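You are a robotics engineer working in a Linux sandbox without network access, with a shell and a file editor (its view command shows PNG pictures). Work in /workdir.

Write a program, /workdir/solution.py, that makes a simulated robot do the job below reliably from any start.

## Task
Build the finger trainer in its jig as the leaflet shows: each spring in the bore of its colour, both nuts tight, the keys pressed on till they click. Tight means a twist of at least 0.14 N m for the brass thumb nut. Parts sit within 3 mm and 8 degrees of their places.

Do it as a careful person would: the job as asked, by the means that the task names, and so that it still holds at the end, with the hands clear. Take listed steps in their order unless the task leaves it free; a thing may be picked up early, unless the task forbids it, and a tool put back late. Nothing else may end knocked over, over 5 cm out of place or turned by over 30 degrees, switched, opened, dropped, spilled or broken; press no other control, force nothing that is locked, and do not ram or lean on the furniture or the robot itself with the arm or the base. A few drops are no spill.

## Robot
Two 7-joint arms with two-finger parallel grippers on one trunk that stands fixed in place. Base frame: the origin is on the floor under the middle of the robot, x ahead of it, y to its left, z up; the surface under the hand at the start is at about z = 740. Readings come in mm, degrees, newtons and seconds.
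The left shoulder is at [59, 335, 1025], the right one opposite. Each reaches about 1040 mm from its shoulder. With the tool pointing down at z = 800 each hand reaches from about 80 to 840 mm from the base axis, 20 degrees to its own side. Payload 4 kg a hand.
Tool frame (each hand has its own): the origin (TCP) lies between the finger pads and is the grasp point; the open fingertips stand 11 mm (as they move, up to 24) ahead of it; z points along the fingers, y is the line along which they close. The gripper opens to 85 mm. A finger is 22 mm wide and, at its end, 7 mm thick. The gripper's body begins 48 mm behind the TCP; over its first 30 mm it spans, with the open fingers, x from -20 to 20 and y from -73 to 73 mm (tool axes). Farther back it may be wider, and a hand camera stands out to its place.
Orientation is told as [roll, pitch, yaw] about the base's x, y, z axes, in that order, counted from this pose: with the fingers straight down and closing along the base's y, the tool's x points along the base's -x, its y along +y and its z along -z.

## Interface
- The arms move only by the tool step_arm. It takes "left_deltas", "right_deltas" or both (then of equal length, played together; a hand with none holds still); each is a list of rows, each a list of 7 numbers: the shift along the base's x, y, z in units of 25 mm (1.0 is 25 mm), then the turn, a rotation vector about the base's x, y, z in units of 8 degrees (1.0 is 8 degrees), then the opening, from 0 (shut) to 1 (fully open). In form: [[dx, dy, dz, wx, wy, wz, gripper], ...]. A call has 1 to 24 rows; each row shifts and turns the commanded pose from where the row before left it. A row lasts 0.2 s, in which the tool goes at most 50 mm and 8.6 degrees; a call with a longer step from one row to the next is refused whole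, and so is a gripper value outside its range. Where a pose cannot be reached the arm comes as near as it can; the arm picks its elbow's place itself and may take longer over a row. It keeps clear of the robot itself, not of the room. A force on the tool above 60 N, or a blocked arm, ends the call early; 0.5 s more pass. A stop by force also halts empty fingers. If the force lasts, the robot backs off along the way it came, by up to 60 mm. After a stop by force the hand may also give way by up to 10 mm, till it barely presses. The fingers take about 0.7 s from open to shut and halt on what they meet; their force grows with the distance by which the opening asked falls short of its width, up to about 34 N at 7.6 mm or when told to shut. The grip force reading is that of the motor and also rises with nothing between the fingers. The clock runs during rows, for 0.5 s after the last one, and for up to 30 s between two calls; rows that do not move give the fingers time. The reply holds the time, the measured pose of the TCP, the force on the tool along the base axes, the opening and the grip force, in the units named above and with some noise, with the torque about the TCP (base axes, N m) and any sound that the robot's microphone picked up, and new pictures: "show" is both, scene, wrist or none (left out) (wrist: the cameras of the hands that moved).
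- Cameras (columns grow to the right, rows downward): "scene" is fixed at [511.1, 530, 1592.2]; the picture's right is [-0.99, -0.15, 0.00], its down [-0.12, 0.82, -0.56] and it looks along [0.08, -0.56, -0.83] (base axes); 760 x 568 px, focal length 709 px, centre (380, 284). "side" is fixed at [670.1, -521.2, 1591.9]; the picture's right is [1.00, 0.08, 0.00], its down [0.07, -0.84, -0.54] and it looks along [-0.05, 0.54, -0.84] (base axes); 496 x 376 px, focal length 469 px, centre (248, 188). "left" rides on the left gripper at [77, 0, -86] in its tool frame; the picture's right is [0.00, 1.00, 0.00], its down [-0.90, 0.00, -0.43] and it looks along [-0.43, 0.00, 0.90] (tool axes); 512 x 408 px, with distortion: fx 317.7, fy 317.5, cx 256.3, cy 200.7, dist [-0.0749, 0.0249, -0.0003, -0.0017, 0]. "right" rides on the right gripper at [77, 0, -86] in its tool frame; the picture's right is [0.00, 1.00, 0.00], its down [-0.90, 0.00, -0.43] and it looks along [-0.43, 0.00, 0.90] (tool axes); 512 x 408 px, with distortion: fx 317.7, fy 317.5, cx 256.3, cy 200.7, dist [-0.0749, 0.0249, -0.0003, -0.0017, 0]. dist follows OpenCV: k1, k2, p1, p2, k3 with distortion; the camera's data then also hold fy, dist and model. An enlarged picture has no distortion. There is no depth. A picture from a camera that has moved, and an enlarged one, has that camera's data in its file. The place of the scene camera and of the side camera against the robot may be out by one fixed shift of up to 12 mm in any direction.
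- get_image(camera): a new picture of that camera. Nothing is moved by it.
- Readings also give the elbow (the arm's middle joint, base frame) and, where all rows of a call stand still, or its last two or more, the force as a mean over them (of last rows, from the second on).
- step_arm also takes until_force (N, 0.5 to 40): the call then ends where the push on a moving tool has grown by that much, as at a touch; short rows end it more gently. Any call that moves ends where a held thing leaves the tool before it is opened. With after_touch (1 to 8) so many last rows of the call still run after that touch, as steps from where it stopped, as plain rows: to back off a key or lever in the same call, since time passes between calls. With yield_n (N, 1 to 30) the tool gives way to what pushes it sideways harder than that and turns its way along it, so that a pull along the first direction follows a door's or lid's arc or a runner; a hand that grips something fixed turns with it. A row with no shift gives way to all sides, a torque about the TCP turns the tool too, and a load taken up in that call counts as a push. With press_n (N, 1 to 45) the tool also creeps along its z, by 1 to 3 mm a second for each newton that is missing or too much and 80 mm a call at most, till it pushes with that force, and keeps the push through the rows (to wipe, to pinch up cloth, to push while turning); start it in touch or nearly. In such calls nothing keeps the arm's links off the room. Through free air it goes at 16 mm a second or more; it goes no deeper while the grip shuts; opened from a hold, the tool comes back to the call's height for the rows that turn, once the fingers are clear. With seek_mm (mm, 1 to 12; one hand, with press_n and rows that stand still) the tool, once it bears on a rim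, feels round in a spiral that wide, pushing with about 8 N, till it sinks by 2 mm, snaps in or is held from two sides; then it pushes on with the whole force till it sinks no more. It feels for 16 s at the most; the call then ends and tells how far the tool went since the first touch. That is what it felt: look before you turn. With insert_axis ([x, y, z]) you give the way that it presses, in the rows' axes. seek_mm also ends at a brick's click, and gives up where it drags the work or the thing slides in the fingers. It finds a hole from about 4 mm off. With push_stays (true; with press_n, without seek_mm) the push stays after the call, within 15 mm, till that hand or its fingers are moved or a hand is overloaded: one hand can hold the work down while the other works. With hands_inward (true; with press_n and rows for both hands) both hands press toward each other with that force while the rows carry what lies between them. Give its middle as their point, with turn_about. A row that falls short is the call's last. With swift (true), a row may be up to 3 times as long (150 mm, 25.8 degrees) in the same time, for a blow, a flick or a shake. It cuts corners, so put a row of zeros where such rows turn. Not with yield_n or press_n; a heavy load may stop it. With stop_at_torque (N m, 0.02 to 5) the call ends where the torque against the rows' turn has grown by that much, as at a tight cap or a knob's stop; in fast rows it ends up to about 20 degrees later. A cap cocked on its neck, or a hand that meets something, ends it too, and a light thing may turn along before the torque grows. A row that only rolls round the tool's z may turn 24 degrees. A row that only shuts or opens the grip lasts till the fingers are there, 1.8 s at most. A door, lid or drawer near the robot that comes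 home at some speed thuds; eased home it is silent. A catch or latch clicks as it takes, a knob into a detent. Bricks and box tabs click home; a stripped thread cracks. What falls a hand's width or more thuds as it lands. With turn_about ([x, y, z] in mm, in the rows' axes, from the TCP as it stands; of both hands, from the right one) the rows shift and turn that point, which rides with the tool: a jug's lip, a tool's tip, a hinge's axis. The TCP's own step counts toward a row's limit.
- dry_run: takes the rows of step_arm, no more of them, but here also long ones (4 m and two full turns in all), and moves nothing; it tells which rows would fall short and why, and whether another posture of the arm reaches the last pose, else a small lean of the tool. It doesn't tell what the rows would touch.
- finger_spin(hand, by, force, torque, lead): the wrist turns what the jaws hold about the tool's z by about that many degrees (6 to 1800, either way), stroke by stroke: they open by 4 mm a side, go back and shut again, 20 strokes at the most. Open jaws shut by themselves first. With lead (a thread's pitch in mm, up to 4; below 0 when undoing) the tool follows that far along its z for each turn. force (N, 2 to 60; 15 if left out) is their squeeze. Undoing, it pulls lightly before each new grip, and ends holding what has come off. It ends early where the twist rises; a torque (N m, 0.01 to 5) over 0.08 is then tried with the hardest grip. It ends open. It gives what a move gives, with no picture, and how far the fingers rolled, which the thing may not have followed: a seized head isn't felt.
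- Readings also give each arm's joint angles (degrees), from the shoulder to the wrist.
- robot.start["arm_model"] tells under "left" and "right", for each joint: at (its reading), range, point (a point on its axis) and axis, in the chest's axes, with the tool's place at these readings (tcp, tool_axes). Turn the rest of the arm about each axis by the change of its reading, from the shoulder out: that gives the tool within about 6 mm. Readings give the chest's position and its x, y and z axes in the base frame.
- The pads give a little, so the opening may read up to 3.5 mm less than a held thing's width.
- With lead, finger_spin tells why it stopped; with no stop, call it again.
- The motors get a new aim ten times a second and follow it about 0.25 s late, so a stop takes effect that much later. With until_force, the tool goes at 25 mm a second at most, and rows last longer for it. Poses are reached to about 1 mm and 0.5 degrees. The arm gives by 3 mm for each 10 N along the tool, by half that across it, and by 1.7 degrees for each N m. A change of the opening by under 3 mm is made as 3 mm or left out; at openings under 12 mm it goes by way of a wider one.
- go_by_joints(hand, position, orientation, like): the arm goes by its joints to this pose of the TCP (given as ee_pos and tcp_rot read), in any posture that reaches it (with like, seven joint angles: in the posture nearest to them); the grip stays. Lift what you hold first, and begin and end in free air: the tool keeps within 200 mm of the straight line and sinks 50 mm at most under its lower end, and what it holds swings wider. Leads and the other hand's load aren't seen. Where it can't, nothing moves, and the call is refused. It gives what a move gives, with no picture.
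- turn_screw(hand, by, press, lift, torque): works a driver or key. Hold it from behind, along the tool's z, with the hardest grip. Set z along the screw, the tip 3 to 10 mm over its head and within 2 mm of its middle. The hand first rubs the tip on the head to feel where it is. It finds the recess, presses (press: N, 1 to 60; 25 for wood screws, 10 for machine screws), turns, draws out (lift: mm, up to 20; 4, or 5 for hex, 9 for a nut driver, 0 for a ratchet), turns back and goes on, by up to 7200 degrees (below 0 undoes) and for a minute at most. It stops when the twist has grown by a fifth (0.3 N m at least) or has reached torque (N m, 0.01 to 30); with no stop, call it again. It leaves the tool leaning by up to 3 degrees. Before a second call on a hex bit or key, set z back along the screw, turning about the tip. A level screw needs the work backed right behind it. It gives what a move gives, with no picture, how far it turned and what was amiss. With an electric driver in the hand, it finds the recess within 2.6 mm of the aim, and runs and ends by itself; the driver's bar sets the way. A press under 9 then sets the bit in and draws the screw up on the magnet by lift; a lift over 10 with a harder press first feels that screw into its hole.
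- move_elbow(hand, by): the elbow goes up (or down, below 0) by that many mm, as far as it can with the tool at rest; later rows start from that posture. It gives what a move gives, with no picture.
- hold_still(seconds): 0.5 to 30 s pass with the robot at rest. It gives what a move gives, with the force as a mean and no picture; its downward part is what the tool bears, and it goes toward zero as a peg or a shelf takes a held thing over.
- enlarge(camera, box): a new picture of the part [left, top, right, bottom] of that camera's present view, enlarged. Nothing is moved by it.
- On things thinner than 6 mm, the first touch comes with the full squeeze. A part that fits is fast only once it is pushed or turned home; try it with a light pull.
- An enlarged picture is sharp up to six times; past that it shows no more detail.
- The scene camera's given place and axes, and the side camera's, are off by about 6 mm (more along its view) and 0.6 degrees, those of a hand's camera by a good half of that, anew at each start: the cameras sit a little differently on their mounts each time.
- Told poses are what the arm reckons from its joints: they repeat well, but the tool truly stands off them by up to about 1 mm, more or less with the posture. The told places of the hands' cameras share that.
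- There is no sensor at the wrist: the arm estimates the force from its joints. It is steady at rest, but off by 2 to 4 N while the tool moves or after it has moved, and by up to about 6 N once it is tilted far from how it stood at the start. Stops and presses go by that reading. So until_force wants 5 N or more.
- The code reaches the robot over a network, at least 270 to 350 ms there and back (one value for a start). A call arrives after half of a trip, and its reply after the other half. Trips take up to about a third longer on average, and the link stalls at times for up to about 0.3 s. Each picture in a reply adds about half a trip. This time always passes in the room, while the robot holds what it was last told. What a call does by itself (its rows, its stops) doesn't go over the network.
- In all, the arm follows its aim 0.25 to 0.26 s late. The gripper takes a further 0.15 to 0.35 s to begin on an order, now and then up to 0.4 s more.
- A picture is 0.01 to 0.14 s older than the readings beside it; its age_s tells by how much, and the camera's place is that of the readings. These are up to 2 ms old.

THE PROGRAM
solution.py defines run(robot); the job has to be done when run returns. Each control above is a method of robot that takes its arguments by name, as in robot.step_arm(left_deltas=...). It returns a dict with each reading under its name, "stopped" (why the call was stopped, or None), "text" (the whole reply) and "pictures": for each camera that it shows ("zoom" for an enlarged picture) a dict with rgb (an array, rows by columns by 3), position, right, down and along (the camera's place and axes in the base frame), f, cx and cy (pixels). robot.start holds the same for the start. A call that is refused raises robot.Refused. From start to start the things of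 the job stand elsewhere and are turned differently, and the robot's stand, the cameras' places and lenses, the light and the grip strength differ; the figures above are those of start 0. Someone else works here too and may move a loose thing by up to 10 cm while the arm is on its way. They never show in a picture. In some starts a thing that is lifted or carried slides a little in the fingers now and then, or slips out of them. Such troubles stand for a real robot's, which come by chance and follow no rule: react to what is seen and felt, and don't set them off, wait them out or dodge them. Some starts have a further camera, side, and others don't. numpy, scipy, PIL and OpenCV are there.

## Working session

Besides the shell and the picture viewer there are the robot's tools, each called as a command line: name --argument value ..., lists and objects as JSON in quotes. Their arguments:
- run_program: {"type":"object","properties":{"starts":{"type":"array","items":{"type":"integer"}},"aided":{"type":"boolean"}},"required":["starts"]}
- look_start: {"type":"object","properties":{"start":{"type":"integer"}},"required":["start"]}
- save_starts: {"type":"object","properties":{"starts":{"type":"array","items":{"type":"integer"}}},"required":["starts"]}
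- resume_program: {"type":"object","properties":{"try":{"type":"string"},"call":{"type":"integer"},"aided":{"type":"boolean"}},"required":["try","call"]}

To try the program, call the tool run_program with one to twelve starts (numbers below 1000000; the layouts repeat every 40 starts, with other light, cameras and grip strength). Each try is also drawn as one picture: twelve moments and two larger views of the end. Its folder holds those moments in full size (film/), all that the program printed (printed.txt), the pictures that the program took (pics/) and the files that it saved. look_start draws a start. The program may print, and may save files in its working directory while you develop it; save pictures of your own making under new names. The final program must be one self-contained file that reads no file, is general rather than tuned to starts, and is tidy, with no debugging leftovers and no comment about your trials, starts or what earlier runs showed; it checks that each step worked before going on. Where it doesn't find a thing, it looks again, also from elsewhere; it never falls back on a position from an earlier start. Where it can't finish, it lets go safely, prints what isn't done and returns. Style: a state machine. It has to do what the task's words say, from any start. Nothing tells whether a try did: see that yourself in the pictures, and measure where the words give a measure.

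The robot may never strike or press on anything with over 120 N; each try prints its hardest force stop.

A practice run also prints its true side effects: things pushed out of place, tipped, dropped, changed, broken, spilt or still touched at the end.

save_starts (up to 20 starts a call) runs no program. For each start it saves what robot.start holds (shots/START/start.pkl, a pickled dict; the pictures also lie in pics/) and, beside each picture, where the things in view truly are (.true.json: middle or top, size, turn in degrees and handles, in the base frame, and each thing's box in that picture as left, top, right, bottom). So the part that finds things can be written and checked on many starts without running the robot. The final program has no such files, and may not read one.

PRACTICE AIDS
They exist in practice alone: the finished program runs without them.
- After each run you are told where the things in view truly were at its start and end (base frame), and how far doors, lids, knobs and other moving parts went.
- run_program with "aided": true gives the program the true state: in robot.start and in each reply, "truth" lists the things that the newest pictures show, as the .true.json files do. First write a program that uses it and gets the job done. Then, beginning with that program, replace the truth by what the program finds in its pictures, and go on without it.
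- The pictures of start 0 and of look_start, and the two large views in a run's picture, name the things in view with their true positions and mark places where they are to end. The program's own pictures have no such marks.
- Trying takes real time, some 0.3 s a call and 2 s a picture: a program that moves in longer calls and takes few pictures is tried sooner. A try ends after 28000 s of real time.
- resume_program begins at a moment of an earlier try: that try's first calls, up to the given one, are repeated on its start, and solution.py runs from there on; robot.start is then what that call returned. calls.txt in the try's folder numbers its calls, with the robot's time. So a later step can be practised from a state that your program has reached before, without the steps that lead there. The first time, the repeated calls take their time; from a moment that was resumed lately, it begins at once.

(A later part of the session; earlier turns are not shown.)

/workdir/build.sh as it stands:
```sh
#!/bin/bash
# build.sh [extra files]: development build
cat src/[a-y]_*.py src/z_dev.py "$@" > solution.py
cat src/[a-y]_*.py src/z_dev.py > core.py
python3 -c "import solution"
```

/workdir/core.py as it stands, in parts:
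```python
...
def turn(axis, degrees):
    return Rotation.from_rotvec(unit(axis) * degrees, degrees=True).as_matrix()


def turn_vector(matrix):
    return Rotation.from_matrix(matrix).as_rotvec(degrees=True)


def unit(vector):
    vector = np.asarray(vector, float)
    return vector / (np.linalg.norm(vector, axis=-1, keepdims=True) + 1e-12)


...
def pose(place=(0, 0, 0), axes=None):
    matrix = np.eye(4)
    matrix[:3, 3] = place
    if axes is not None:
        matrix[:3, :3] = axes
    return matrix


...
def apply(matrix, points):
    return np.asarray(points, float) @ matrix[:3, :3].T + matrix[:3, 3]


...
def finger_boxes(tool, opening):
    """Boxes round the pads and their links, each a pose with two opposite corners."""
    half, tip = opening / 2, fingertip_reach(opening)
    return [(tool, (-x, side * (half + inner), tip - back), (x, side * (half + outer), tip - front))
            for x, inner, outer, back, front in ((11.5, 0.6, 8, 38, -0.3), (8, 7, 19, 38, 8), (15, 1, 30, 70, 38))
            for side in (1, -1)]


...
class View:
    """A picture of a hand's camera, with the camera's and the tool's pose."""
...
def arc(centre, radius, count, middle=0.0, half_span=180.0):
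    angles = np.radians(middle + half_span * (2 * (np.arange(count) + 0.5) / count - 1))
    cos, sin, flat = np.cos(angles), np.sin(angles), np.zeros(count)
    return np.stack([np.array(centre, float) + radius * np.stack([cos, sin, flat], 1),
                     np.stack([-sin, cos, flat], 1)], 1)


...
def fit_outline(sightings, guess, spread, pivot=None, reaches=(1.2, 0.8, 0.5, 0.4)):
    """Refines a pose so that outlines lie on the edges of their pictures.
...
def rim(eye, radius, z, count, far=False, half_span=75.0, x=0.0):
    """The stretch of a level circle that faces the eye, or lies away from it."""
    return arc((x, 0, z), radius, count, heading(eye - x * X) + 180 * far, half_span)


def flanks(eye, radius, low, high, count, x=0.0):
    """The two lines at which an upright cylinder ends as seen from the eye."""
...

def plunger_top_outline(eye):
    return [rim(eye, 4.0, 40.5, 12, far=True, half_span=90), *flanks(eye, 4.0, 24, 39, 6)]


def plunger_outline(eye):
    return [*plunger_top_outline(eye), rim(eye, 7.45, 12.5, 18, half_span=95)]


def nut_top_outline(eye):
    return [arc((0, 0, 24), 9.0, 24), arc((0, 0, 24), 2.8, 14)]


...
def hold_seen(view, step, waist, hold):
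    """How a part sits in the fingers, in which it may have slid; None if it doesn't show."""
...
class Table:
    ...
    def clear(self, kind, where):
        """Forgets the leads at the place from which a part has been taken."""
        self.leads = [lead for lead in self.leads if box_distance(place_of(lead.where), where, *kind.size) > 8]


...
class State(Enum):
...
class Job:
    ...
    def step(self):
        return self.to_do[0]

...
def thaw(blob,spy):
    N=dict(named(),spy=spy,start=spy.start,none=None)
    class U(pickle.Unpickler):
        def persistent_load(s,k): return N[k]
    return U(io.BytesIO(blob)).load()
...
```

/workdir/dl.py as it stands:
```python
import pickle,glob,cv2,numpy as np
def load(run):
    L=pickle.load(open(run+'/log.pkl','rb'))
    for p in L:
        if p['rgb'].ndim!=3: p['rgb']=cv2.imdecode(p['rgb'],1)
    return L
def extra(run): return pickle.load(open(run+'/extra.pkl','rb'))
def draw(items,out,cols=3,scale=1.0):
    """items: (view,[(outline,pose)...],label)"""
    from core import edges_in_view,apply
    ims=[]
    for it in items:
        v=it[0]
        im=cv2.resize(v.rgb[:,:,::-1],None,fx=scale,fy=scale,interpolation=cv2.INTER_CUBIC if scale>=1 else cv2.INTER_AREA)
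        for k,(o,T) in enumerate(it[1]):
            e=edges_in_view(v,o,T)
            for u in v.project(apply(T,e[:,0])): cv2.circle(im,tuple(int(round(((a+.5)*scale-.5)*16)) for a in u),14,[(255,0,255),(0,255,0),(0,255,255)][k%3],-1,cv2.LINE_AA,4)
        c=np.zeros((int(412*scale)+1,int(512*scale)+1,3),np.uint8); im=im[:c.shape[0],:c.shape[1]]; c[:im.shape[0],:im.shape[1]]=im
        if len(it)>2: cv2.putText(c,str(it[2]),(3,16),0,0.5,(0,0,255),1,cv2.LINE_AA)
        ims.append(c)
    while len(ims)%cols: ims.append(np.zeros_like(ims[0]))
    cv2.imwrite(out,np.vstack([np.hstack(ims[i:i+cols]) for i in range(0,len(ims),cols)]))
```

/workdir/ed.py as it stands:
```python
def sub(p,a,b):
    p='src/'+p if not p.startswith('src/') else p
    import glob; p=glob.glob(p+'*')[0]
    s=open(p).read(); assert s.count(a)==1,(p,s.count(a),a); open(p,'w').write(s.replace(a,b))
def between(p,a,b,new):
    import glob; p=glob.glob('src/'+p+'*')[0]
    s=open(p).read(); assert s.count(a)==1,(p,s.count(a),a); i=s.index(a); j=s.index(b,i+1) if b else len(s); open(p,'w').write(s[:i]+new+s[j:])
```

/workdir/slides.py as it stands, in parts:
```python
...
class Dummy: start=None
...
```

```bash
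cd /workdir && cat tr.py sf.py lm.py t9.py slides.py holds.py stats.py t3.py t5.py; ls runs | tail -20
```

```text
import sys,glob,re
f=glob.glob('runs/'+sys.argv[1]+'*')[0]+'/trace.txt'; a,b=int(sys.argv[2]),int(sys.argv[3]); n=0
brief=len(sys.argv)>4
for l in open(f):
    m=re.match(r'\s+#(\d+)',l) or re.search(r'\] call (\d+)',l)
    if m: n=int(m.group(1))
    if a<=n<=b:
        if brief and (l.startswith('  #') and not any(k in l for k in ('stopped','heard','until','seek','spin'))): continue
        l=l.rstrip().replace('stopped in row','stop r').replace('the force on the tool changed by as much as was asked','FORCE').replace("{'until_force': ",'{uf ').replace(' lean [ 0. -0.]','').replace(' lean [-0. -0.]','').replace(' lean [-0.  0.]','').replace(' lean [0. 0.]','').replace('_outline','').replace('.0,',',').replace('.0]',']')
        print(re.sub(r' +',' ',l)[:int(sys.argv[5]) if len(sys.argv)>5 else 260])
import sys,glob,core,dl,numpy as np
from core import *
run=glob.glob('runs/'+sys.argv[1]+'*')[0]; L=dl.load(run); E=dl.extra(run)
sel=eval(sys.argv[2]) if len(sys.argv)>2 else None
items=[]
for k,(i,o,T,q) in enumerate(E['fits']):
    if sel is not None and k not in sel: continue
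    if i is None or o=='<lambda>': continue
    p=L[i]; v=View(p,p['mount'],p['opening'],p['mat'])
    items.append((v,[(getattr(core,o),T)],f'{k}/{i} {o} {q:.2f}'))
dl.draw(items,'view/a.png',int(sys.argv[3]) if len(sys.argv)>3 else 4,float(sys.argv[4]) if len(sys.argv)>4 else .75)
import sys,pickle,cv2,numpy as np
def lm(run,sel,out,cols=3,scale=1.0,rot=False):
    L=pickle.load(open(f'{run}/log.pkl','rb'))
    idx=[i for i,p in enumerate(L) if (i in sel if isinstance(sel,(list,range)) else any(p['tag'].startswith(s) for s in sel.split(',')))]
    ims=[]
    for i in idx:
        im=L[i]['rgb']; im=(im if im.ndim==3 else cv2.imdecode(im,1))[:,:,::-1]
        if rot: im=im[::-1,::-1]
        s=min(1,410/im.shape[0],512/im.shape[1])
        if s<1: im=cv2.resize(im,None,fx=s,fy=s,interpolation=cv2.INTER_AREA)
        c=np.zeros((410,512,3),np.uint8); c[:im.shape[0],:im.shape[1]]=im[:410,:512]
        cv2.putText(c,f"{i} {L[i]['tag']}",(3,18),0,0.6,(0,0,255),2); ims.append(c)
    while len(ims)%cols: ims.append(np.zeros_like(ims[0]))
    M=np.vstack([np.hstack(ims[i:i+cols]) for i in range(0,len(ims),cols)])
    if scale!=1: M=cv2.resize(M,None,fx=scale,fy=scale,interpolation=cv2.INTER_AREA if scale<1 else cv2.INTER_CUBIC)
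    cv2.imwrite(out,M); print(idx)
if __name__=='__main__':
    import argparse,glob
    a=argparse.ArgumentParser(); a.add_argument('run'); a.add_argument('sel'); a.add_argument('-o',default='view/a.png'); a.add_argument('-c',type=int,default=3); a.add_argument('-s',type=float,default=1); a.add_argument('-r',action='store_true')
    a=a.parse_args(); run=glob.glob(f'runs/{a.run}*')[0]
    sel=eval('list('+a.sel+')') if a.sel[0] in '[' or a.sel.startswith('range') else a.sel
    lm(run,sel,a.o,a.c,a.s,a.r)
import sys,glob,core,dl,numpy as np
from core import *
items=[]
for r in ('015_start0','015_start1','017_start2','017_start3','017_start5','017_start6','017_start7','017_start8'):
    L=dl.load('runs/'+r); E=dl.extra('runs/'+r); seen=set(); n=0
    for i,o,T,q in E['fits']:
        if i is None or i in seen or o!='plunger_outline' or not L[i]['tag'].startswith('aim'): continue
        seen.add(i); p=L[i]; n+=1
        if n==1: items.append((View(p,p['mount'],p['opening'],p['mat']),[(plunger_outline,T)],f'{r} {i} {q:.2f}'))
        print(r,i,round(q,2),end='; ')
    print()
dl.draw(items,'view/a.png',4,0.95)
import sys,glob,core,dl,pickle,numpy as np
from core import *
class Dummy: start=None
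def carries(run):
    L=pickle.load(open(run+'/log.pkl','rb')); E=dl.extra(run)
    for n,b in sorted(E['states'].items()):
        try: job,st=thaw(b,Dummy())
        except Exception as e: continue
        if st is not State.AIM or job.visits[State.AIM]!=1 and False: continue
        pics=[p for p in L if p['call']>n and p['call']<=n+3 and p['tag'].startswith('aim')]
        if not pics or not pics[0].get('truth'): continue
        p=pics[0]; v=View(dict(p,rgb=np.zeros((8,8,3),np.uint8)),p['mount'],p['opening'])
        k=job.step.kind; T=v.tool@job.plan.hold; c=apply(T,[0,0,k.size[2]/2])
        ts=[t for t in p['truth'] if k.name in t['name']]
        if not ts: continue
        t=min(ts,key=lambda t:norm(np.array(t['centre'])-c))
        yield n,job,k,np.array(t['centre'])-c,t,T,v,p
if __name__=='__main__':
  for run in sorted(sum([glob.glob('runs/'+a+'*') for a in sys.argv[1:]],[])):
    print(run[5:],end=': ')
    for n,job,k,d,t,T,v,p in carries(run):
        if job.visits[State.AIM]>1: continue
        big=norm(d)>2.2 or t['tilt']>1
        print(f"{'**' if big else ''}{k.name[:3]}@{n}"+(f" {d.round(0)} t{t['tilt']}" if big else ''),end='; ')
    print()
import sys,glob,re,numpy as np
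for run in sorted(sum([glob.glob('runs/'+a+'*') for a in sys.argv[1:]],[])):
    out=[]; cur=None; first=False
    for l in open(run+'/trace.txt'):
        m=re.match(r'(\w+) \[(.*)\] call (\d+)',l)
        if m:
            if m.group(1)=='PICK': first=True
            cur=m.group(2); n=m.group(3)
        if 'hold change' in l and first:
            first=False; v=[float(x) for x in re.findall(r'-?\d+\.?\d*',l)]
            k=[w for w in ('plunger','key','nut','plate','spring','frame') if w in cur][0]
            out.append(f"{k[:3]} {v[0]:.1f},{v[2]:.1f},{v[4]:.0f}°")
    print(run[5:],' | '.join(out))
import json,glob,collections,numpy as np
def truth(i):
    return json.load(open(f'shots/{i}/pics/000_scene.true.json'))['things']
if __name__=='__main__':
  S=collections.defaultdict(list)
  for i in range(40):
    T=truth(i)
    s=''
    for t in T:
        S[t['name']].append(t['centre']+t['size']+[t['yaw']])
        if t['name'][0:3] in('bla','sil','red','gre'): s+=f" {t['name'][:5]} {t['centre']} {t['yaw']}"
    print(i,len(T),s)
  for k,v in S.items():
    v=np.array(v); print(k,len(v),v.min(0),v.max(0))
from core import *
import dl,glob,t1,time,sys
items=[]
for run in sorted(glob.glob('runs/00[67]_*')):
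    L=dl.load(run); T=dl.extra(run)['truth']
    for h in('left','right'):
        m=t1.calib([p for p in L if p['tag']=='fing' and p['cam']==h])[0]
        for p in L:
            if p['tag']!='survey' or p['cam']!=h: continue
            v=View(p,m,85); v.mat=v.mat_colour()
            tb=Table(); t0=time.time(); tb.note(v,[JIG]); js=[(place_of(l.where)[:2].round(),round(heading(l.where[:3,0]))) for l in tb.leads]
            tb.set_jig(pose([700,0,750],turn(Z,-90))); tb.note(v,{s.kind for s in STEPS})
            s=f"{run[9:]} {h[0]} {time.time()-t0:.2f}s jig{js} "
            found=set()
            for l in tb.leads:
                c=[(norm(np.array(t['centre'][:2])-place_of(l.where)[:2]),i) for i,t in enumerate(T) if l.kind.name in t['name']]
                d,i=min(c)
                if d<30:
                    found.add(i); t=T[i]; dz=l.where[2,3]-t['foot_top_z'][0]
                    if d>3.5 or abs(dz)>1 or not l.likely or l.kind.long: s+=f" {l.kind.name}:{d:.0f},dz{dz:.0f}{'' if l.likely else '?'}"+(f",a{(heading(l.where[:3,0])-t['yaw']+180)%360-180:.0f}" if l.kind.long else '')
                elif l.likely: s+=f" FALSE {l.kind.name}{place_of(l.where)[:2].round()}"
                else: s+=' f'
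            for i,t in enumerate(T):
                u=v.project(np.array(t['centre']))
                if i not in found and 10<u[0]<500 and 10<u[1]<v.free_rows-10: s+=f" MISSED {t['name']}"
            print(s,len(found))
from core import *
import stats,pickle,time,collections,sys
class Fake:
    def __init__(s,i): s.start=pickle.load(open(f'shots/{i}/start.pkl','rb'))
def fakeview(arm,place,things):
    tool=arm.over([place[0],place[1]+25*arm.side,740+OVERVIEW_HEIGHT]); cam=tool@CAMERA_MOUNT
    p=dict(arm.lens); p.update(position=cam[:3,3],right=cam[:3,0],down=cam[:3,1],along=cam[:3,2],rgb=np.full((408,512,3),(120,150,180),np.uint8))
    v=View(p,CAMERA_MOUNT,30); im=p['rgb'].copy()
    for pts in things:
        if norm(pts.mean(0)[:2]-np.array(place[:2]))<260: im[v.covered_by(pts)]=(30,150,150)
    p['rgb']=im; v=View(p,CAMERA_MOUNT,30); v.mat=np.log(np.array([124,154,184.])); return v
def shape(t):
    T=pose([*t['centre'][:2],t['foot_top_z'][0]],turn(Z,t['yaw'])); a,b,h=t['size']
    return corners(T,a/2,b/2,h) if a>50 else apply(T,np.r_[ring(a/2,0),ring(a/2,h)])
if __name__=='__main__':
  C=collections.Counter(); t0=time.time()
  for i in range(40):
    rig=Rig(Fake(i)); T=stats.truth(i); tb=Table(); tb.set_jig(pose([700,0,750],turn(Z,-90))); arm=rig.left; s=''
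    left=list(T)
    for st in STEPS:
        if st.tighten: continue
        c=[t for t in left if st.kind.name in t['name']]
        if not c: continue
        t=min(c,key=lambda t:norm(np.array(t['centre'][:2])-[700,0])); P=pose([*t['centre'][:2],t['foot_top_z'][0]],turn(Z,t['yaw']*st.kind.long))
        if P[1,3]*arm.side<-20: arm=rig.left if P[1,3]>0 else rig.right
        v=fakeview(arm,place_of(P),[shape(x) for x in left]+[corners(tb.jig,*JIG_BASE,-10)]); left.remove(t)
        pl=Planner(tb,v,st,P); plan=pl.best_grip(rig.arms,arm,[])
        if plan is None: s+=f" NONE:{st.kind.name}{t['centre'][:2]}"; continue
        arm=plan.arm; a=attitude_angles(plan.grasp[:3,:3]).round(); cr=pl.crowding(plan.grasp,pl.gaps_here)
        C[st.kind.name[-6:],arm.name[0],a[1]]+=1
        if plan.flip is None or cr>3 or st.kind is PLATE or arm.stretch(plan.grasp)>718: s+=f" {st.kind.name[-6:]}{t['centre'][:2]} {arm.name[0]}{a} {'STAGE' if plan.flip is None else ''} x{plan.waist[0]:.0f} c{cr:.0f} s{arm.stretch(plan.grasp):.0f};"
    print(i,s)
  print(sorted((k[0],k[1],int(k[2]),n) for k,n in C.items()),time.time()-t0)
007_start33
007_start4
008_start0
009_start0
010_start0
011_start0
012_start0
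013_start0
014_start0
014_start1
014_start2
015_start0
015_start1
016_start0
017_start2
017_start3
017_start5
017_start6
017_start7
017_start8
```

View /workdir/start0/pics/000_scene.png

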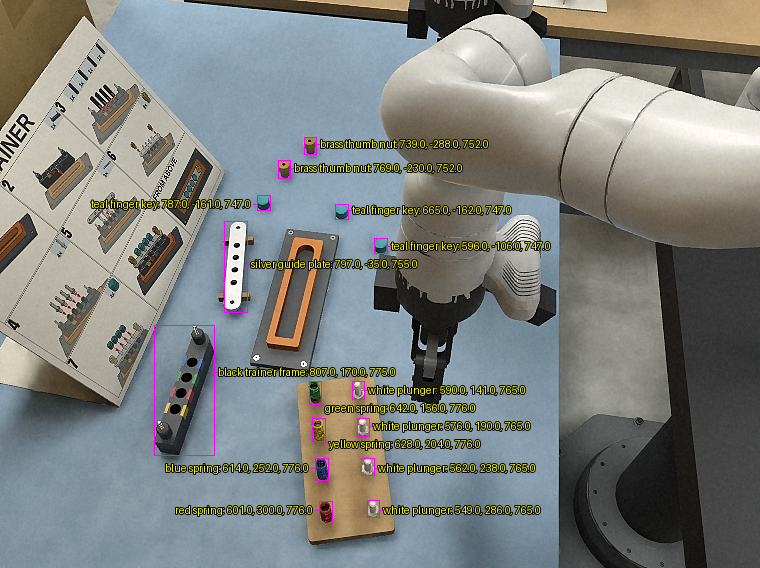

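```bash
cd /workdir && ./build.sh && python3 t9.py
```

```text
015_start0 43 0.63; 015_start0 49 0.79; 015_start0 55 0.73; 015_start0 61 0.82; 
015_start1 43 0.88; 015_start1 49 0.67; 015_start1 55 0.81; 015_start1 61 0.84; 
017_start2 43 0.88; 017_start2 49 0.64; 017_start2 55 0.59; 017_start2 61 0.59; 
017_start3 52 0.61; 017_start3 58 0.54; 017_start3 65 0.44; 017_start3 71 0.48; 017_start3 72 0.54; 
017_start5 48 0.45; 017_start5 50 0.58; 017_start5 52 0.56; 017_start5 54 0.6; 017_start5 56 0.6; 017_start5 67 0.64; 017_start5 73 0.55; 017_start5 75 0.66; 017_start5 77 0.66; 017_start5 79 0.66; 017_start5 87 0.58; 
017_start6 43 0.52; 017_start6 45 0.71; 017_start6 47 0.73; 017_start6 49 0.86; 017_start6 51 0.86; 017_start6 53 0.81; 017_start6 55 0.73; 017_start6 57 0.73; 017_start6 59 0.76; 017_start6 61 0.76; 
017_start7 43 1.0; 017_start7 49 1.0; 017_start7 56 1.0; 017_start7 62 0.73; 
017_start8 43 0.76; 017_start8 49 0.7; 017_start8 60 0.79; 
```

View /workdir/view/a.png

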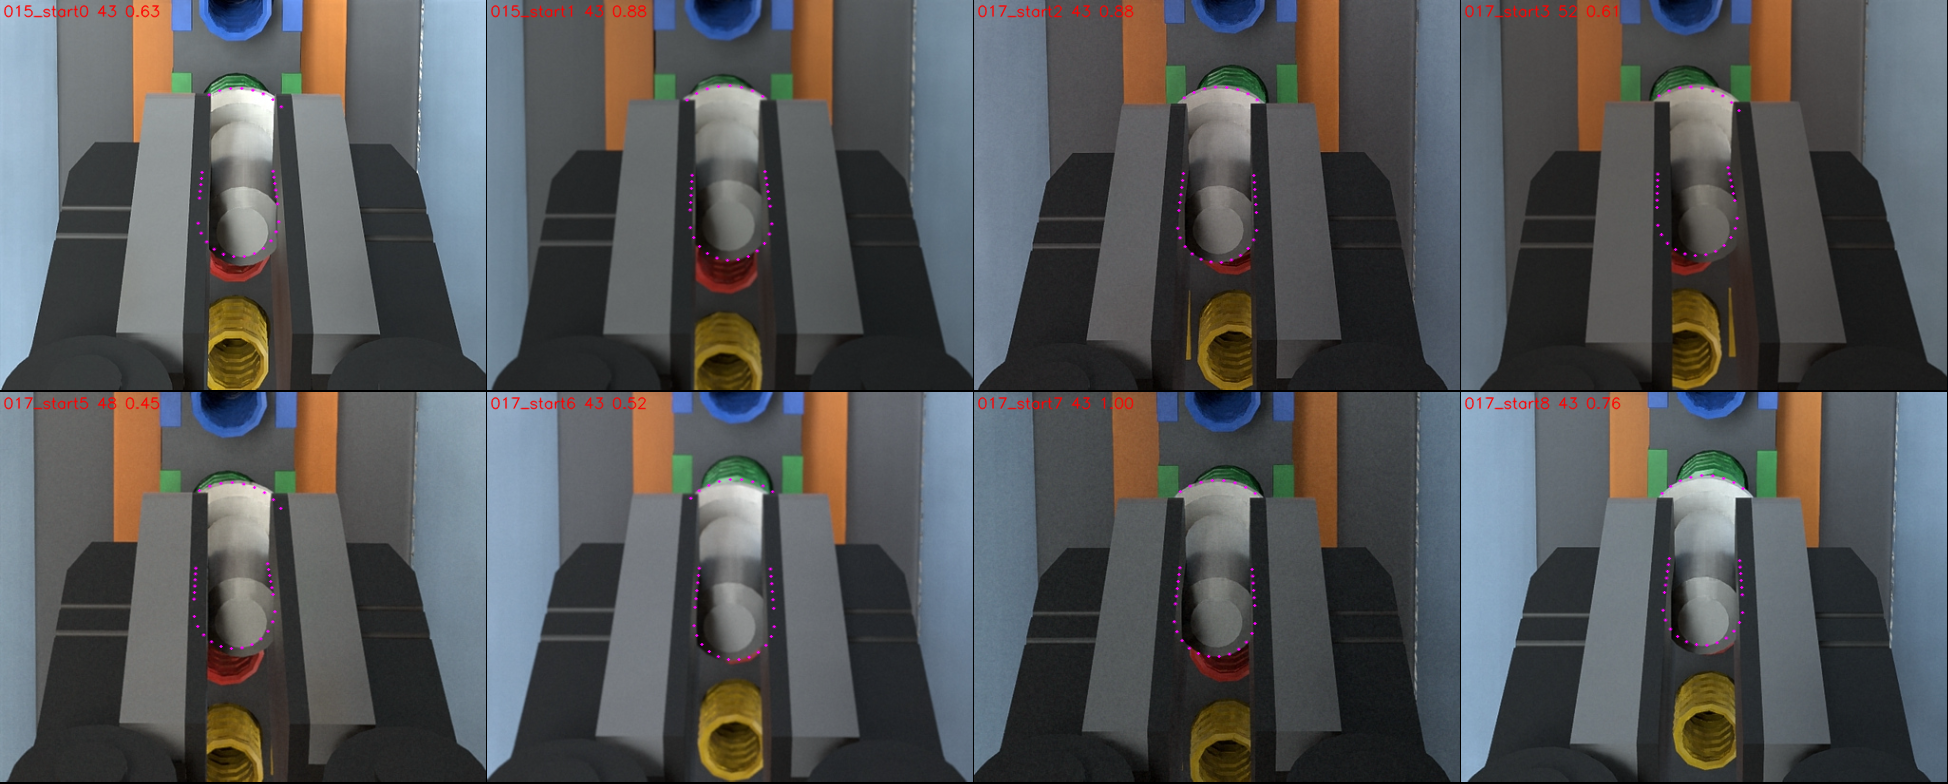

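```bash
cd /workdir && cat > t10.py <<'E'
import dl,cv2,numpy as np,glob
L=dl.load('runs/017_start8')
for i in (42,83,85,94,96): print(i,L[i]['tag'],L[i]['rgb'].shape,L[i]['f'],[ (t['centre'],t['yaw'],t['tilt']) for t in L[i]['truth'] if 'plunger' in t['name']])
ims=[cv2.resize(L[i]['rgb'][:,:,::-1],(768,612),interpolation=cv2.INTER_CUBIC) for i in (42,83,85,94,96,41)]
cv2.imwrite('view/a.png',np.vstack([np.hstack(ims[:3]),np.hstack(ims[3:])]))
print([t for t in L[83]['truth'] if 'plunger' in t['name']])
E
python3 t10.py
```

```text
42 pick plunger (410, 512, 3) 1665.4 [([625.0, 325.0, 765.0], -94.0, 0), ([621.0, 275.0, 765.0], -94.0, 0), ([617.0, 225.0, 765.0], -94.0, 0), ([614.0, 175.0, 765.0], -94.0, 0)]
83 find plunger (410, 512, 3) 1875.2 [([701.0, 10.0, 807.0], -96.0, 0), ([685.0, 120.0, 753.0], 122.0, 121), ([701.0, -12.0, 807.0], -95.0, 0), ([701.0, -34.0, 807.0], -95.0, 0)]
85 find plunger (410, 512, 3) 1869.6 [([701.0, 10.0, 807.0], -96.0, 0), ([685.0, 120.0, 753.0], 122.0, 121), ([701.0, -12.0, 807.0], -95.0, 0), ([701.0, -34.0, 807.0], -95.0, 0)]
94 find plunger (410, 512, 3) 1879.9 [([701.0, 10.0, 807.0], -96.0, 0), ([685.0, 120.0, 753.0], 122.0, 121), ([701.0, -12.0, 807.0], -95.0, 0), ([701.0, -34.0, 807.0], -95.0, 0)]
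96 find plunger (410, 512, 3) 1875.2 [([701.0, 10.0, 807.0], -96.0, 0), ([685.0, 120.0, 753.0], 122.0, 121), ([701.0, -12.0, 807.0], -95.0, 0), ([701.0, -34.0, 807.0], -95.0, 0)]
[{'name': 'white plunger', 'centre': [701.0, 10.0, 807.0], 'size': [15.0, 15.0, 42.0], 'yaw': -96.0, 'tilt': 0, 'foot_top_z': [786.0, 828.0]}, {'name': 'white plunger', 'centre': [685.0, 120.0, 753.0], 'size': [15.0, 15.0, 42.0], 'yaw': 122.0, 'tilt': 121, 'foot_top_z': [734.0, 773.0]}, {'name': 'white plunger', 'centre': [701.0, -12.0, 807.0], 'size': [15.0, 15.0, 42.0], 'yaw': -95.0, 'tilt': 0, 'foot_top_z': [786.0, 828.0]}, {'name': 'white plunger', 'centre': [701.0, -34.0, 807.0], 'size': [15.0, 15.0, 42.0], 'yaw': -95.0, 'tilt': 0, 'foot_top_z': [786.0, 828.0]}]
```

View /workdir/view/a.png

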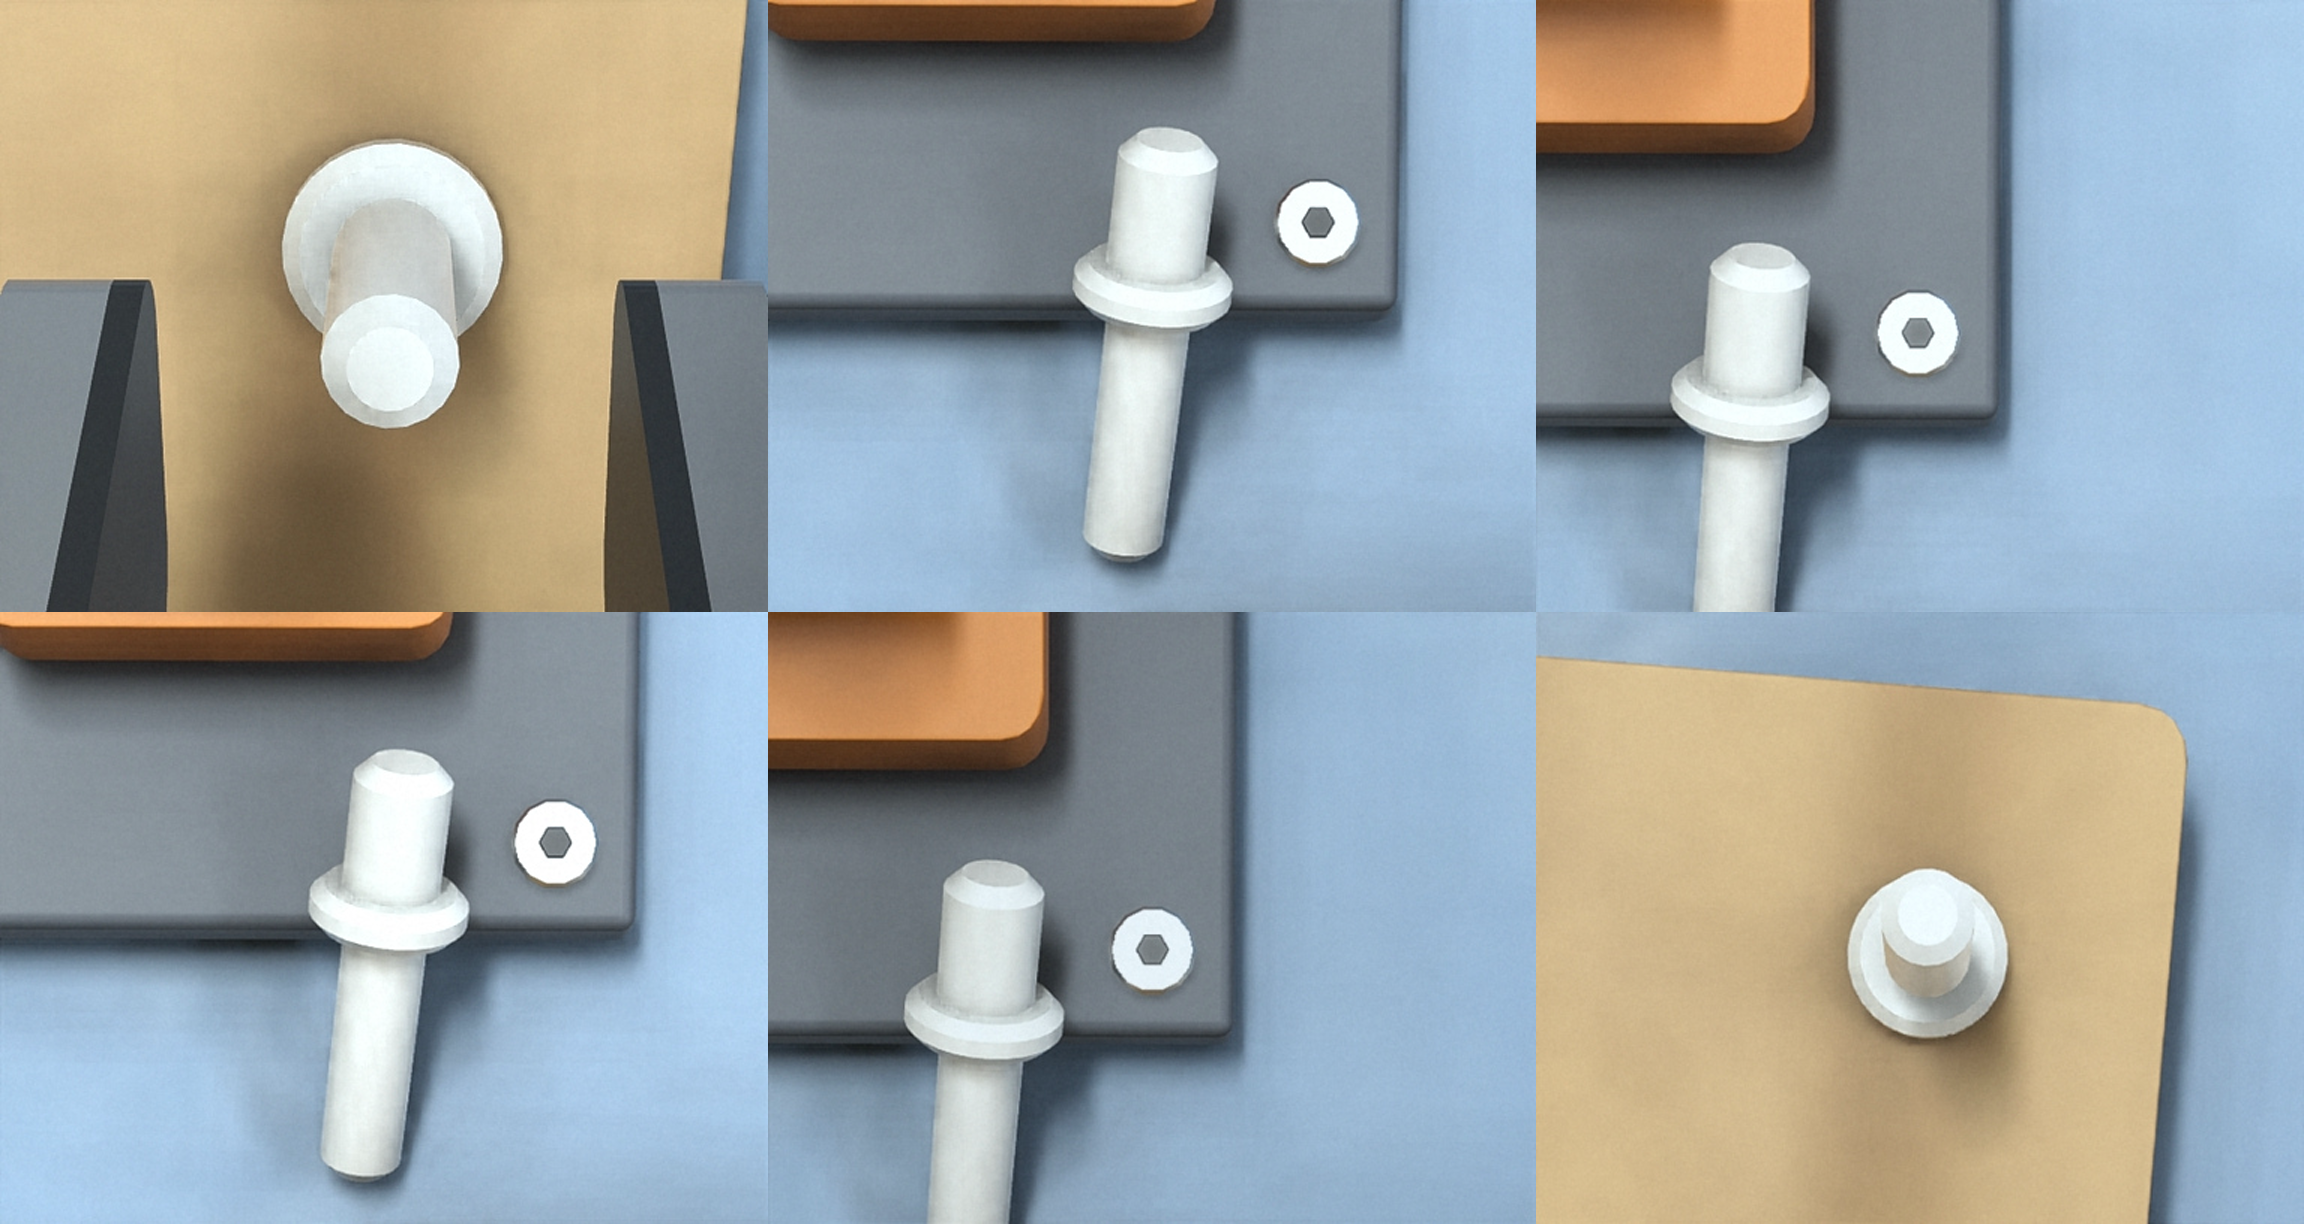

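```bash
cd /workdir && cat > t10.py <<'E'
import dl,cv2,numpy as np,glob
from core import *
from scipy.optimize import least_squares
def lathe(profile):
    P=np.array(profile,float)
    def outline(eye):
        e=[arc((0,0,z),r,int(3*r)+8) for r,z in P]
        for (r,z),(r2,z2) in zip(P,P[1:]):
            if r==r2: e+=flanks(eye,r,z+.5,z2-.5,max(2,int((z2-z)/2)))
        e=np.concatenate(e)
        pr=e[:,0,None]+unit(eye-e[:,0])[:,None]*np.arange(0.5,45,0.5)[:,None]
        ins=np.hypot(pr[...,0],pr[...,1])<np.interp(pr[...,2],P[:,1],P[:,0],left=0,right=0)-0.1
        return [e[~ins.any(1)]]
    return outline
L=dl.load('runs/017_start8')
V=[View(L[i],L[i]['mount'],L[i]['opening'],L[i]['mat']) for i in (83,85,94,96)]
prof=[(3,0),(4.5,1.5),(4.5,12),(6,12),(7.5,13.5),(7.5,15.5),(6,17),(4,17),(4,40.5),(2.5,42)]
o=lathe(prof); best=None
for hd in range(60,130,10):
  for dx in (-1,0,1):
    R=turn(Z,hd)@turn(Y,121); T=pose([685+dx,120,753],R)@pose(-21*Z)
    T,q=fit_outline([(V[0],o)],T,[2,2,2,8,8,0],T@pose(21*Z),(3,2,1.2,.8,.5,.4))
    if best is None or q>best[0]: best=q,T
T=best[1]; items=[]
for v in V[:2]:
    T2,q=fit_outline([(v,o)],T,[2,2,2,8,8,0],T@pose(21*Z),(2,1.2,.8,.5,.4)); print(q,apply(T2,21*Z),T2[:3,2]); items.append((v,[(o,T2)]))
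E_=dl.extra('runs/017_start8')
for i in (42,43):
    v=View(L[i],L[i]['mount'],L[i]['opening'],L[i]['mat']); T=[f[2] for f in E_['fits'] if f[0]==i][0]
    T2,q=fit_outline([(v,o)],T,[1,1,.3,.3,.3,0],T@pose(21*Z)); print(q,(T2-T)[:3,3]); items.append((v,[(o,T2)]))
dl.draw(items,'view/a.png',2,1.9)
E
python3 t10.py
```

```text
0.75625 [685.22 118.57 755.46] [ 0.11  0.85 -0.52]
0.7816901408450704 [685.15 118.51 755.43] [ 0.11  0.84 -0.53]
0.8409090909090909 [ 0.03 -0.32  0.03]
0.5913978494623656 [ 0.2  -0.02 -0.02]
```

View /workdir/view/a.png

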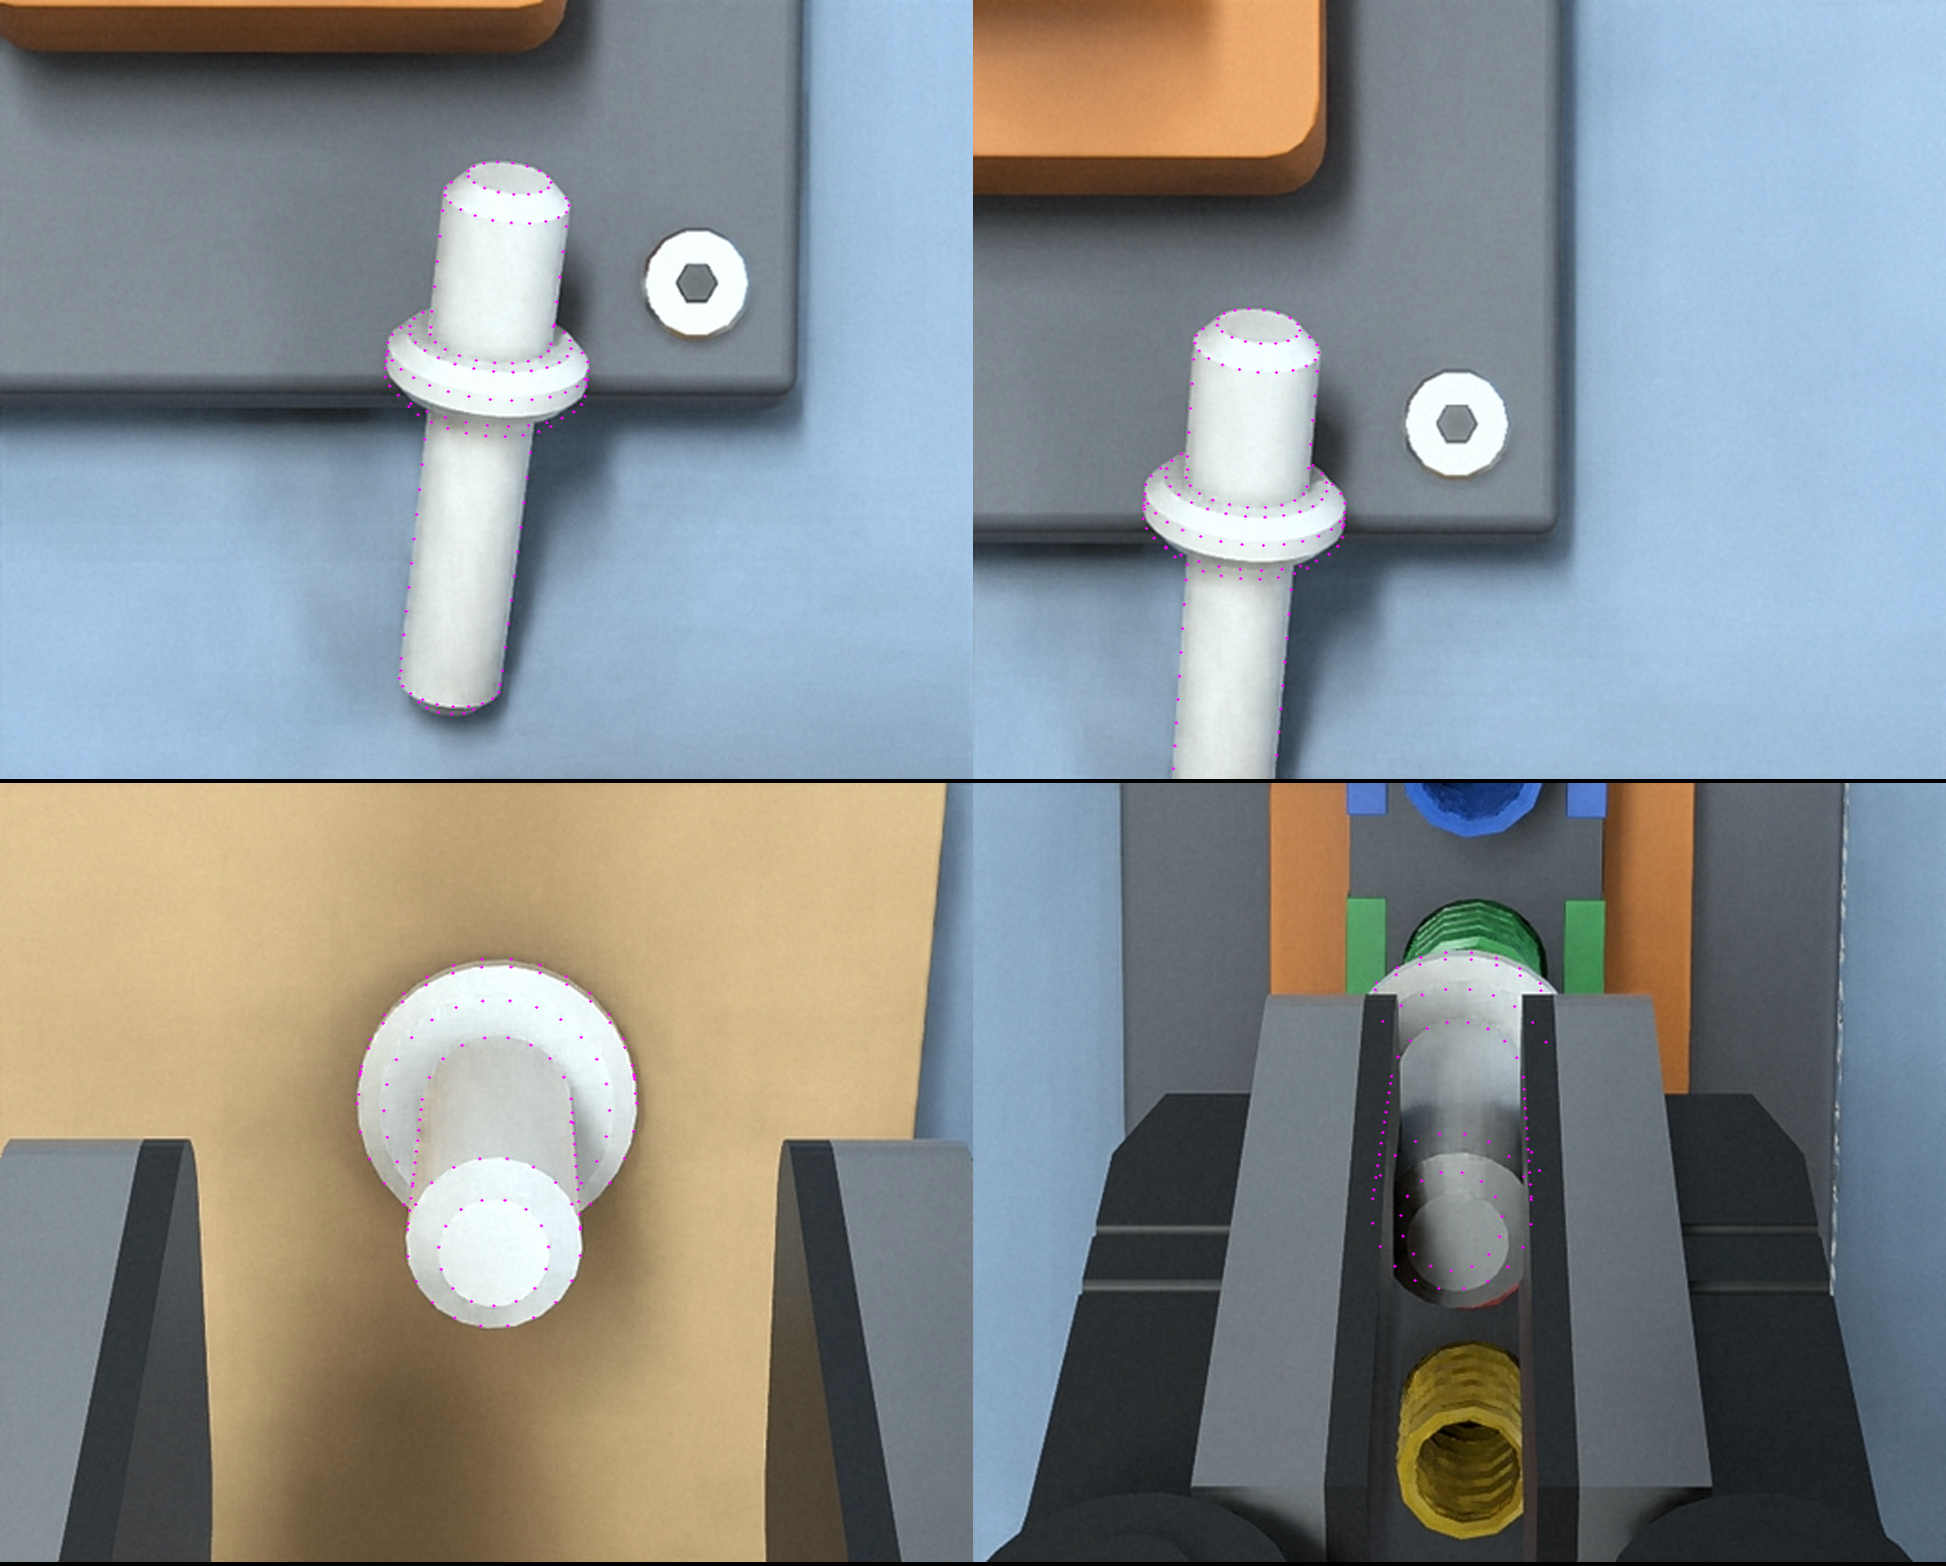

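```bash
cd /workdir && python3 - <<'E'
from ed import *
sub('b','((11.5, 0.6, 8, 38, -0.3)','((11.5, -0.6, 8, 38, -0.3)')
between('d','def plunger_top_outline','def nut_top_outline','''def plunger_top_outline(eye):
    return [arc((0, 0, 42), 2.5, 12), arc((0, 0, 40.5), 4.0, 16), *flanks(eye, 4.0, 26, 39, 4)]


def plunger_outline(eye):
    return [*plunger_top_outline(eye), rim(eye, 7.45, 13.2, 18, half_span=95)]


''')
E
./build.sh; cat > t11.py <<'E'
import sys,glob,core,dl,pickle,numpy as np,collections
from core import *
from slides import Dummy
def cases(pat='01[57]_*'):
  for run in sorted(glob.glob('runs/'+pat)):
    L=pickle.load(open(run+'/log.pkl','rb')); E=dl.extra(run); last=None
    for n,b in sorted(E['states'].items()):
        try: job,st=thaw(b,Dummy())
        except Exception as e: continue
        if st is State.AIM and last is State.PICK:
            pics=[p for p in L if n<p['call']<=n+3 and p['tag'].startswith('aim')]
            if pics:
                p=dict(pics[0]); p['rgb']=cv2.imdecode(p['rgb'],1); yield run[5:]+f'@{n}',job,View(p,p['mount'],p['opening'],p['mat'])
        last=st
if __name__=='__main__':
  Q=[]; f0=core.fit_outline
  def f(*a,**k):
    r=f0(*a,**k); Q.append(round(r[1],2)); return r
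  core.fit_outline=f
  S=collections.defaultdict(list)
  for name,job,v in cases():
    k=job.step.kind.name.split()[-1]
    if sys.argv[1:] and k not in sys.argv[1:]: continue
    pl=job.plan; Q.clear(); h=hold_seen(v,job.step,pl.waist,pl.hold); q=list(Q)
    if h is None: print(name,k,'none',q); continue
    d=apply(h,[0,0,0])-apply(pl.hold,[0,0,0]); r=turn_vector(h[:3,:3]@pl.hold[:3,:3].T); S[k].append([*d,*r,q[0],len(q)])
    if sys.argv[1:]: print(name,k,d.round(1),r.round(1),q)
  for k,v in S.items(): v=np.array(v); print(k,len(v),'mean',v.mean(0),'sd',v.std(0),'minq',v[:,6].min())
E
python3 t11.py plunger; python3 t11.py
```

```text
015_start0@128 plunger [-0.4 -0.1 -0.2] [ 0. -0.  0.] [1.0]
015_start0@148 plunger [-0.2 -0.  -0.1] [-0.  -0.3 -0. ] [1.0]
015_start0@165 plunger [-0.4  0.  -0.2] [-0.1 -0.5 -0. ] [0.96]
015_start0@182 plunger [-0.1  0.  -0.3] [-0.  0. -0.] [0.84]
015_start1@124 plunger [-0.1  0.   0.1] [ 0.  -0.2  0. ] [0.89]
015_start1@141 plunger [-0.2 -0.   0.3] [ 0.1 -0.3  0. ] [0.96]
015_start1@161 plunger [-0.3  0.   0.3] [-0.  -0.5 -0. ] [0.93]
015_start1@178 plunger [0.4 0.  0.4] [-0.1  0.3 -0. ] [1.0]
017_start2@124 plunger [-0.3 -0.  -0. ] [ 0.  -0.6  0. ] [0.93]
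017_start2@141 plunger [-0.4 -0.1 -0.1] [ 0.  -0.5  0. ] [0.97]
017_start2@159 plunger [-0.6 -0.1 -0.1] [ 0.  -0.7  0. ] [0.97]
017_start2@179 plunger [ 0.2 -0.  -0. ] [0.1 0.1 0. ] [0.93]
017_start3@136 plunger [-0.3  0.1 -0.1] [-0.  -0.1 -0. ] [0.97]
017_start3@153 plunger [-0.4  0.1 -0.1] [-0.1 -0.1 -0. ] [1.0]
017_start3@177 plunger [-0.6  0.  -0.3] [-0.  -0.3 -0. ] [0.93]
017_start3@197 plunger [-0.   0.1 -0. ] [-0.1  0.3 -0. ] [0.97]
017_start5@137 plunger [-0.4  0.1 -0.2] [-0.  -0.2 -0. ] [0.97]
017_start5@184 plunger [-0.1  0.  -0.2] [0.  0.3 0. ] [1.0]
017_start5@201 plunger [0.3 0.  0. ] [-0.   0.4 -0. ] [0.9]
017_start5@231 plunger [-0.2  0.  -0.3] [-0.   0.2 -0. ] [1.0]
017_start6@119 plunger [-1.  -0.  -0.5] [ 0.  -0.5  0. ] [0.9]
017_start7@115 plunger [-0.3 -0.  -0.2] [ 0.1 -0.3  0. ] [0.96]
017_start7@135 plunger [-0.1 -0.  -0.1] [ 0.  -0.4  0. ] [0.96]
017_start7@157 plunger [-0.3 -0.1 -0.1] [-0.  -0.3 -0. ] [0.96]
017_start7@177 plunger [ 0.2 -0.1  0. ] [0.1 0.1 0. ] [0.92]
017_start8@118 plunger [ 0. -0. -0.] [0.1 0.2 0. ] [0.9]
017_start8@138 plunger [-0.3  0.  -0.2] [-0.  0. -0.] [1.0]
017_start8@169 plunger [-0.2  0.   0. ] [0. 0. 0.] [0.97]
plunger 28 mean [-0.22  0.   -0.07  0.   -0.13  0.    0.95  1.  ] sd [0.28 0.04 0.18 0.05 0.29 0.02 0.04 0.  ] minq 0.84
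frame 8 mean [-0.39  0.03 -0.3   0.04 -0.31  0.01  0.9   1.  ] sd [0.28 0.1  0.4  0.08 0.32 0.06 0.02 0.  ] minq 0.86
spring 32 mean [ 0.26  0.13 -0.43 -0.2   0.37 -0.06  0.83  1.  ] sd [0.26 0.27 0.26 0.39 0.18 0.13 0.04 0.  ] minq 0.74
plunger 28 mean [-0.22  0.   -0.07  0.   -0.13  0.    0.95  1.  ] sd [0.28 0.04 0.18 0.05 0.29 0.02 0.04 0.  ] minq 0.84
plate 5 mean [-0.17  0.12 -0.42  0.05 -0.08 -0.11  0.78  1.  ] sd [0.18 0.08 0.42 0.04 0.3  0.11 0.04 0.  ] minq 0.72
nut 6 mean [ 0.2  -0.   -0.36 -0.03  0.94 -0.01  0.88  1.  ] sd [0.39 0.05 0.21 0.05 0.82 0.01 0.05 0.  ] minq 0.82
key 12 mean [ 0.17  0.   -0.31 -0.01  1.71 -0.    1.    1.  ] sd [0.24 0.02 0.16 0.02 0.32 0.01 0.01 0.  ] minq 0.97
```

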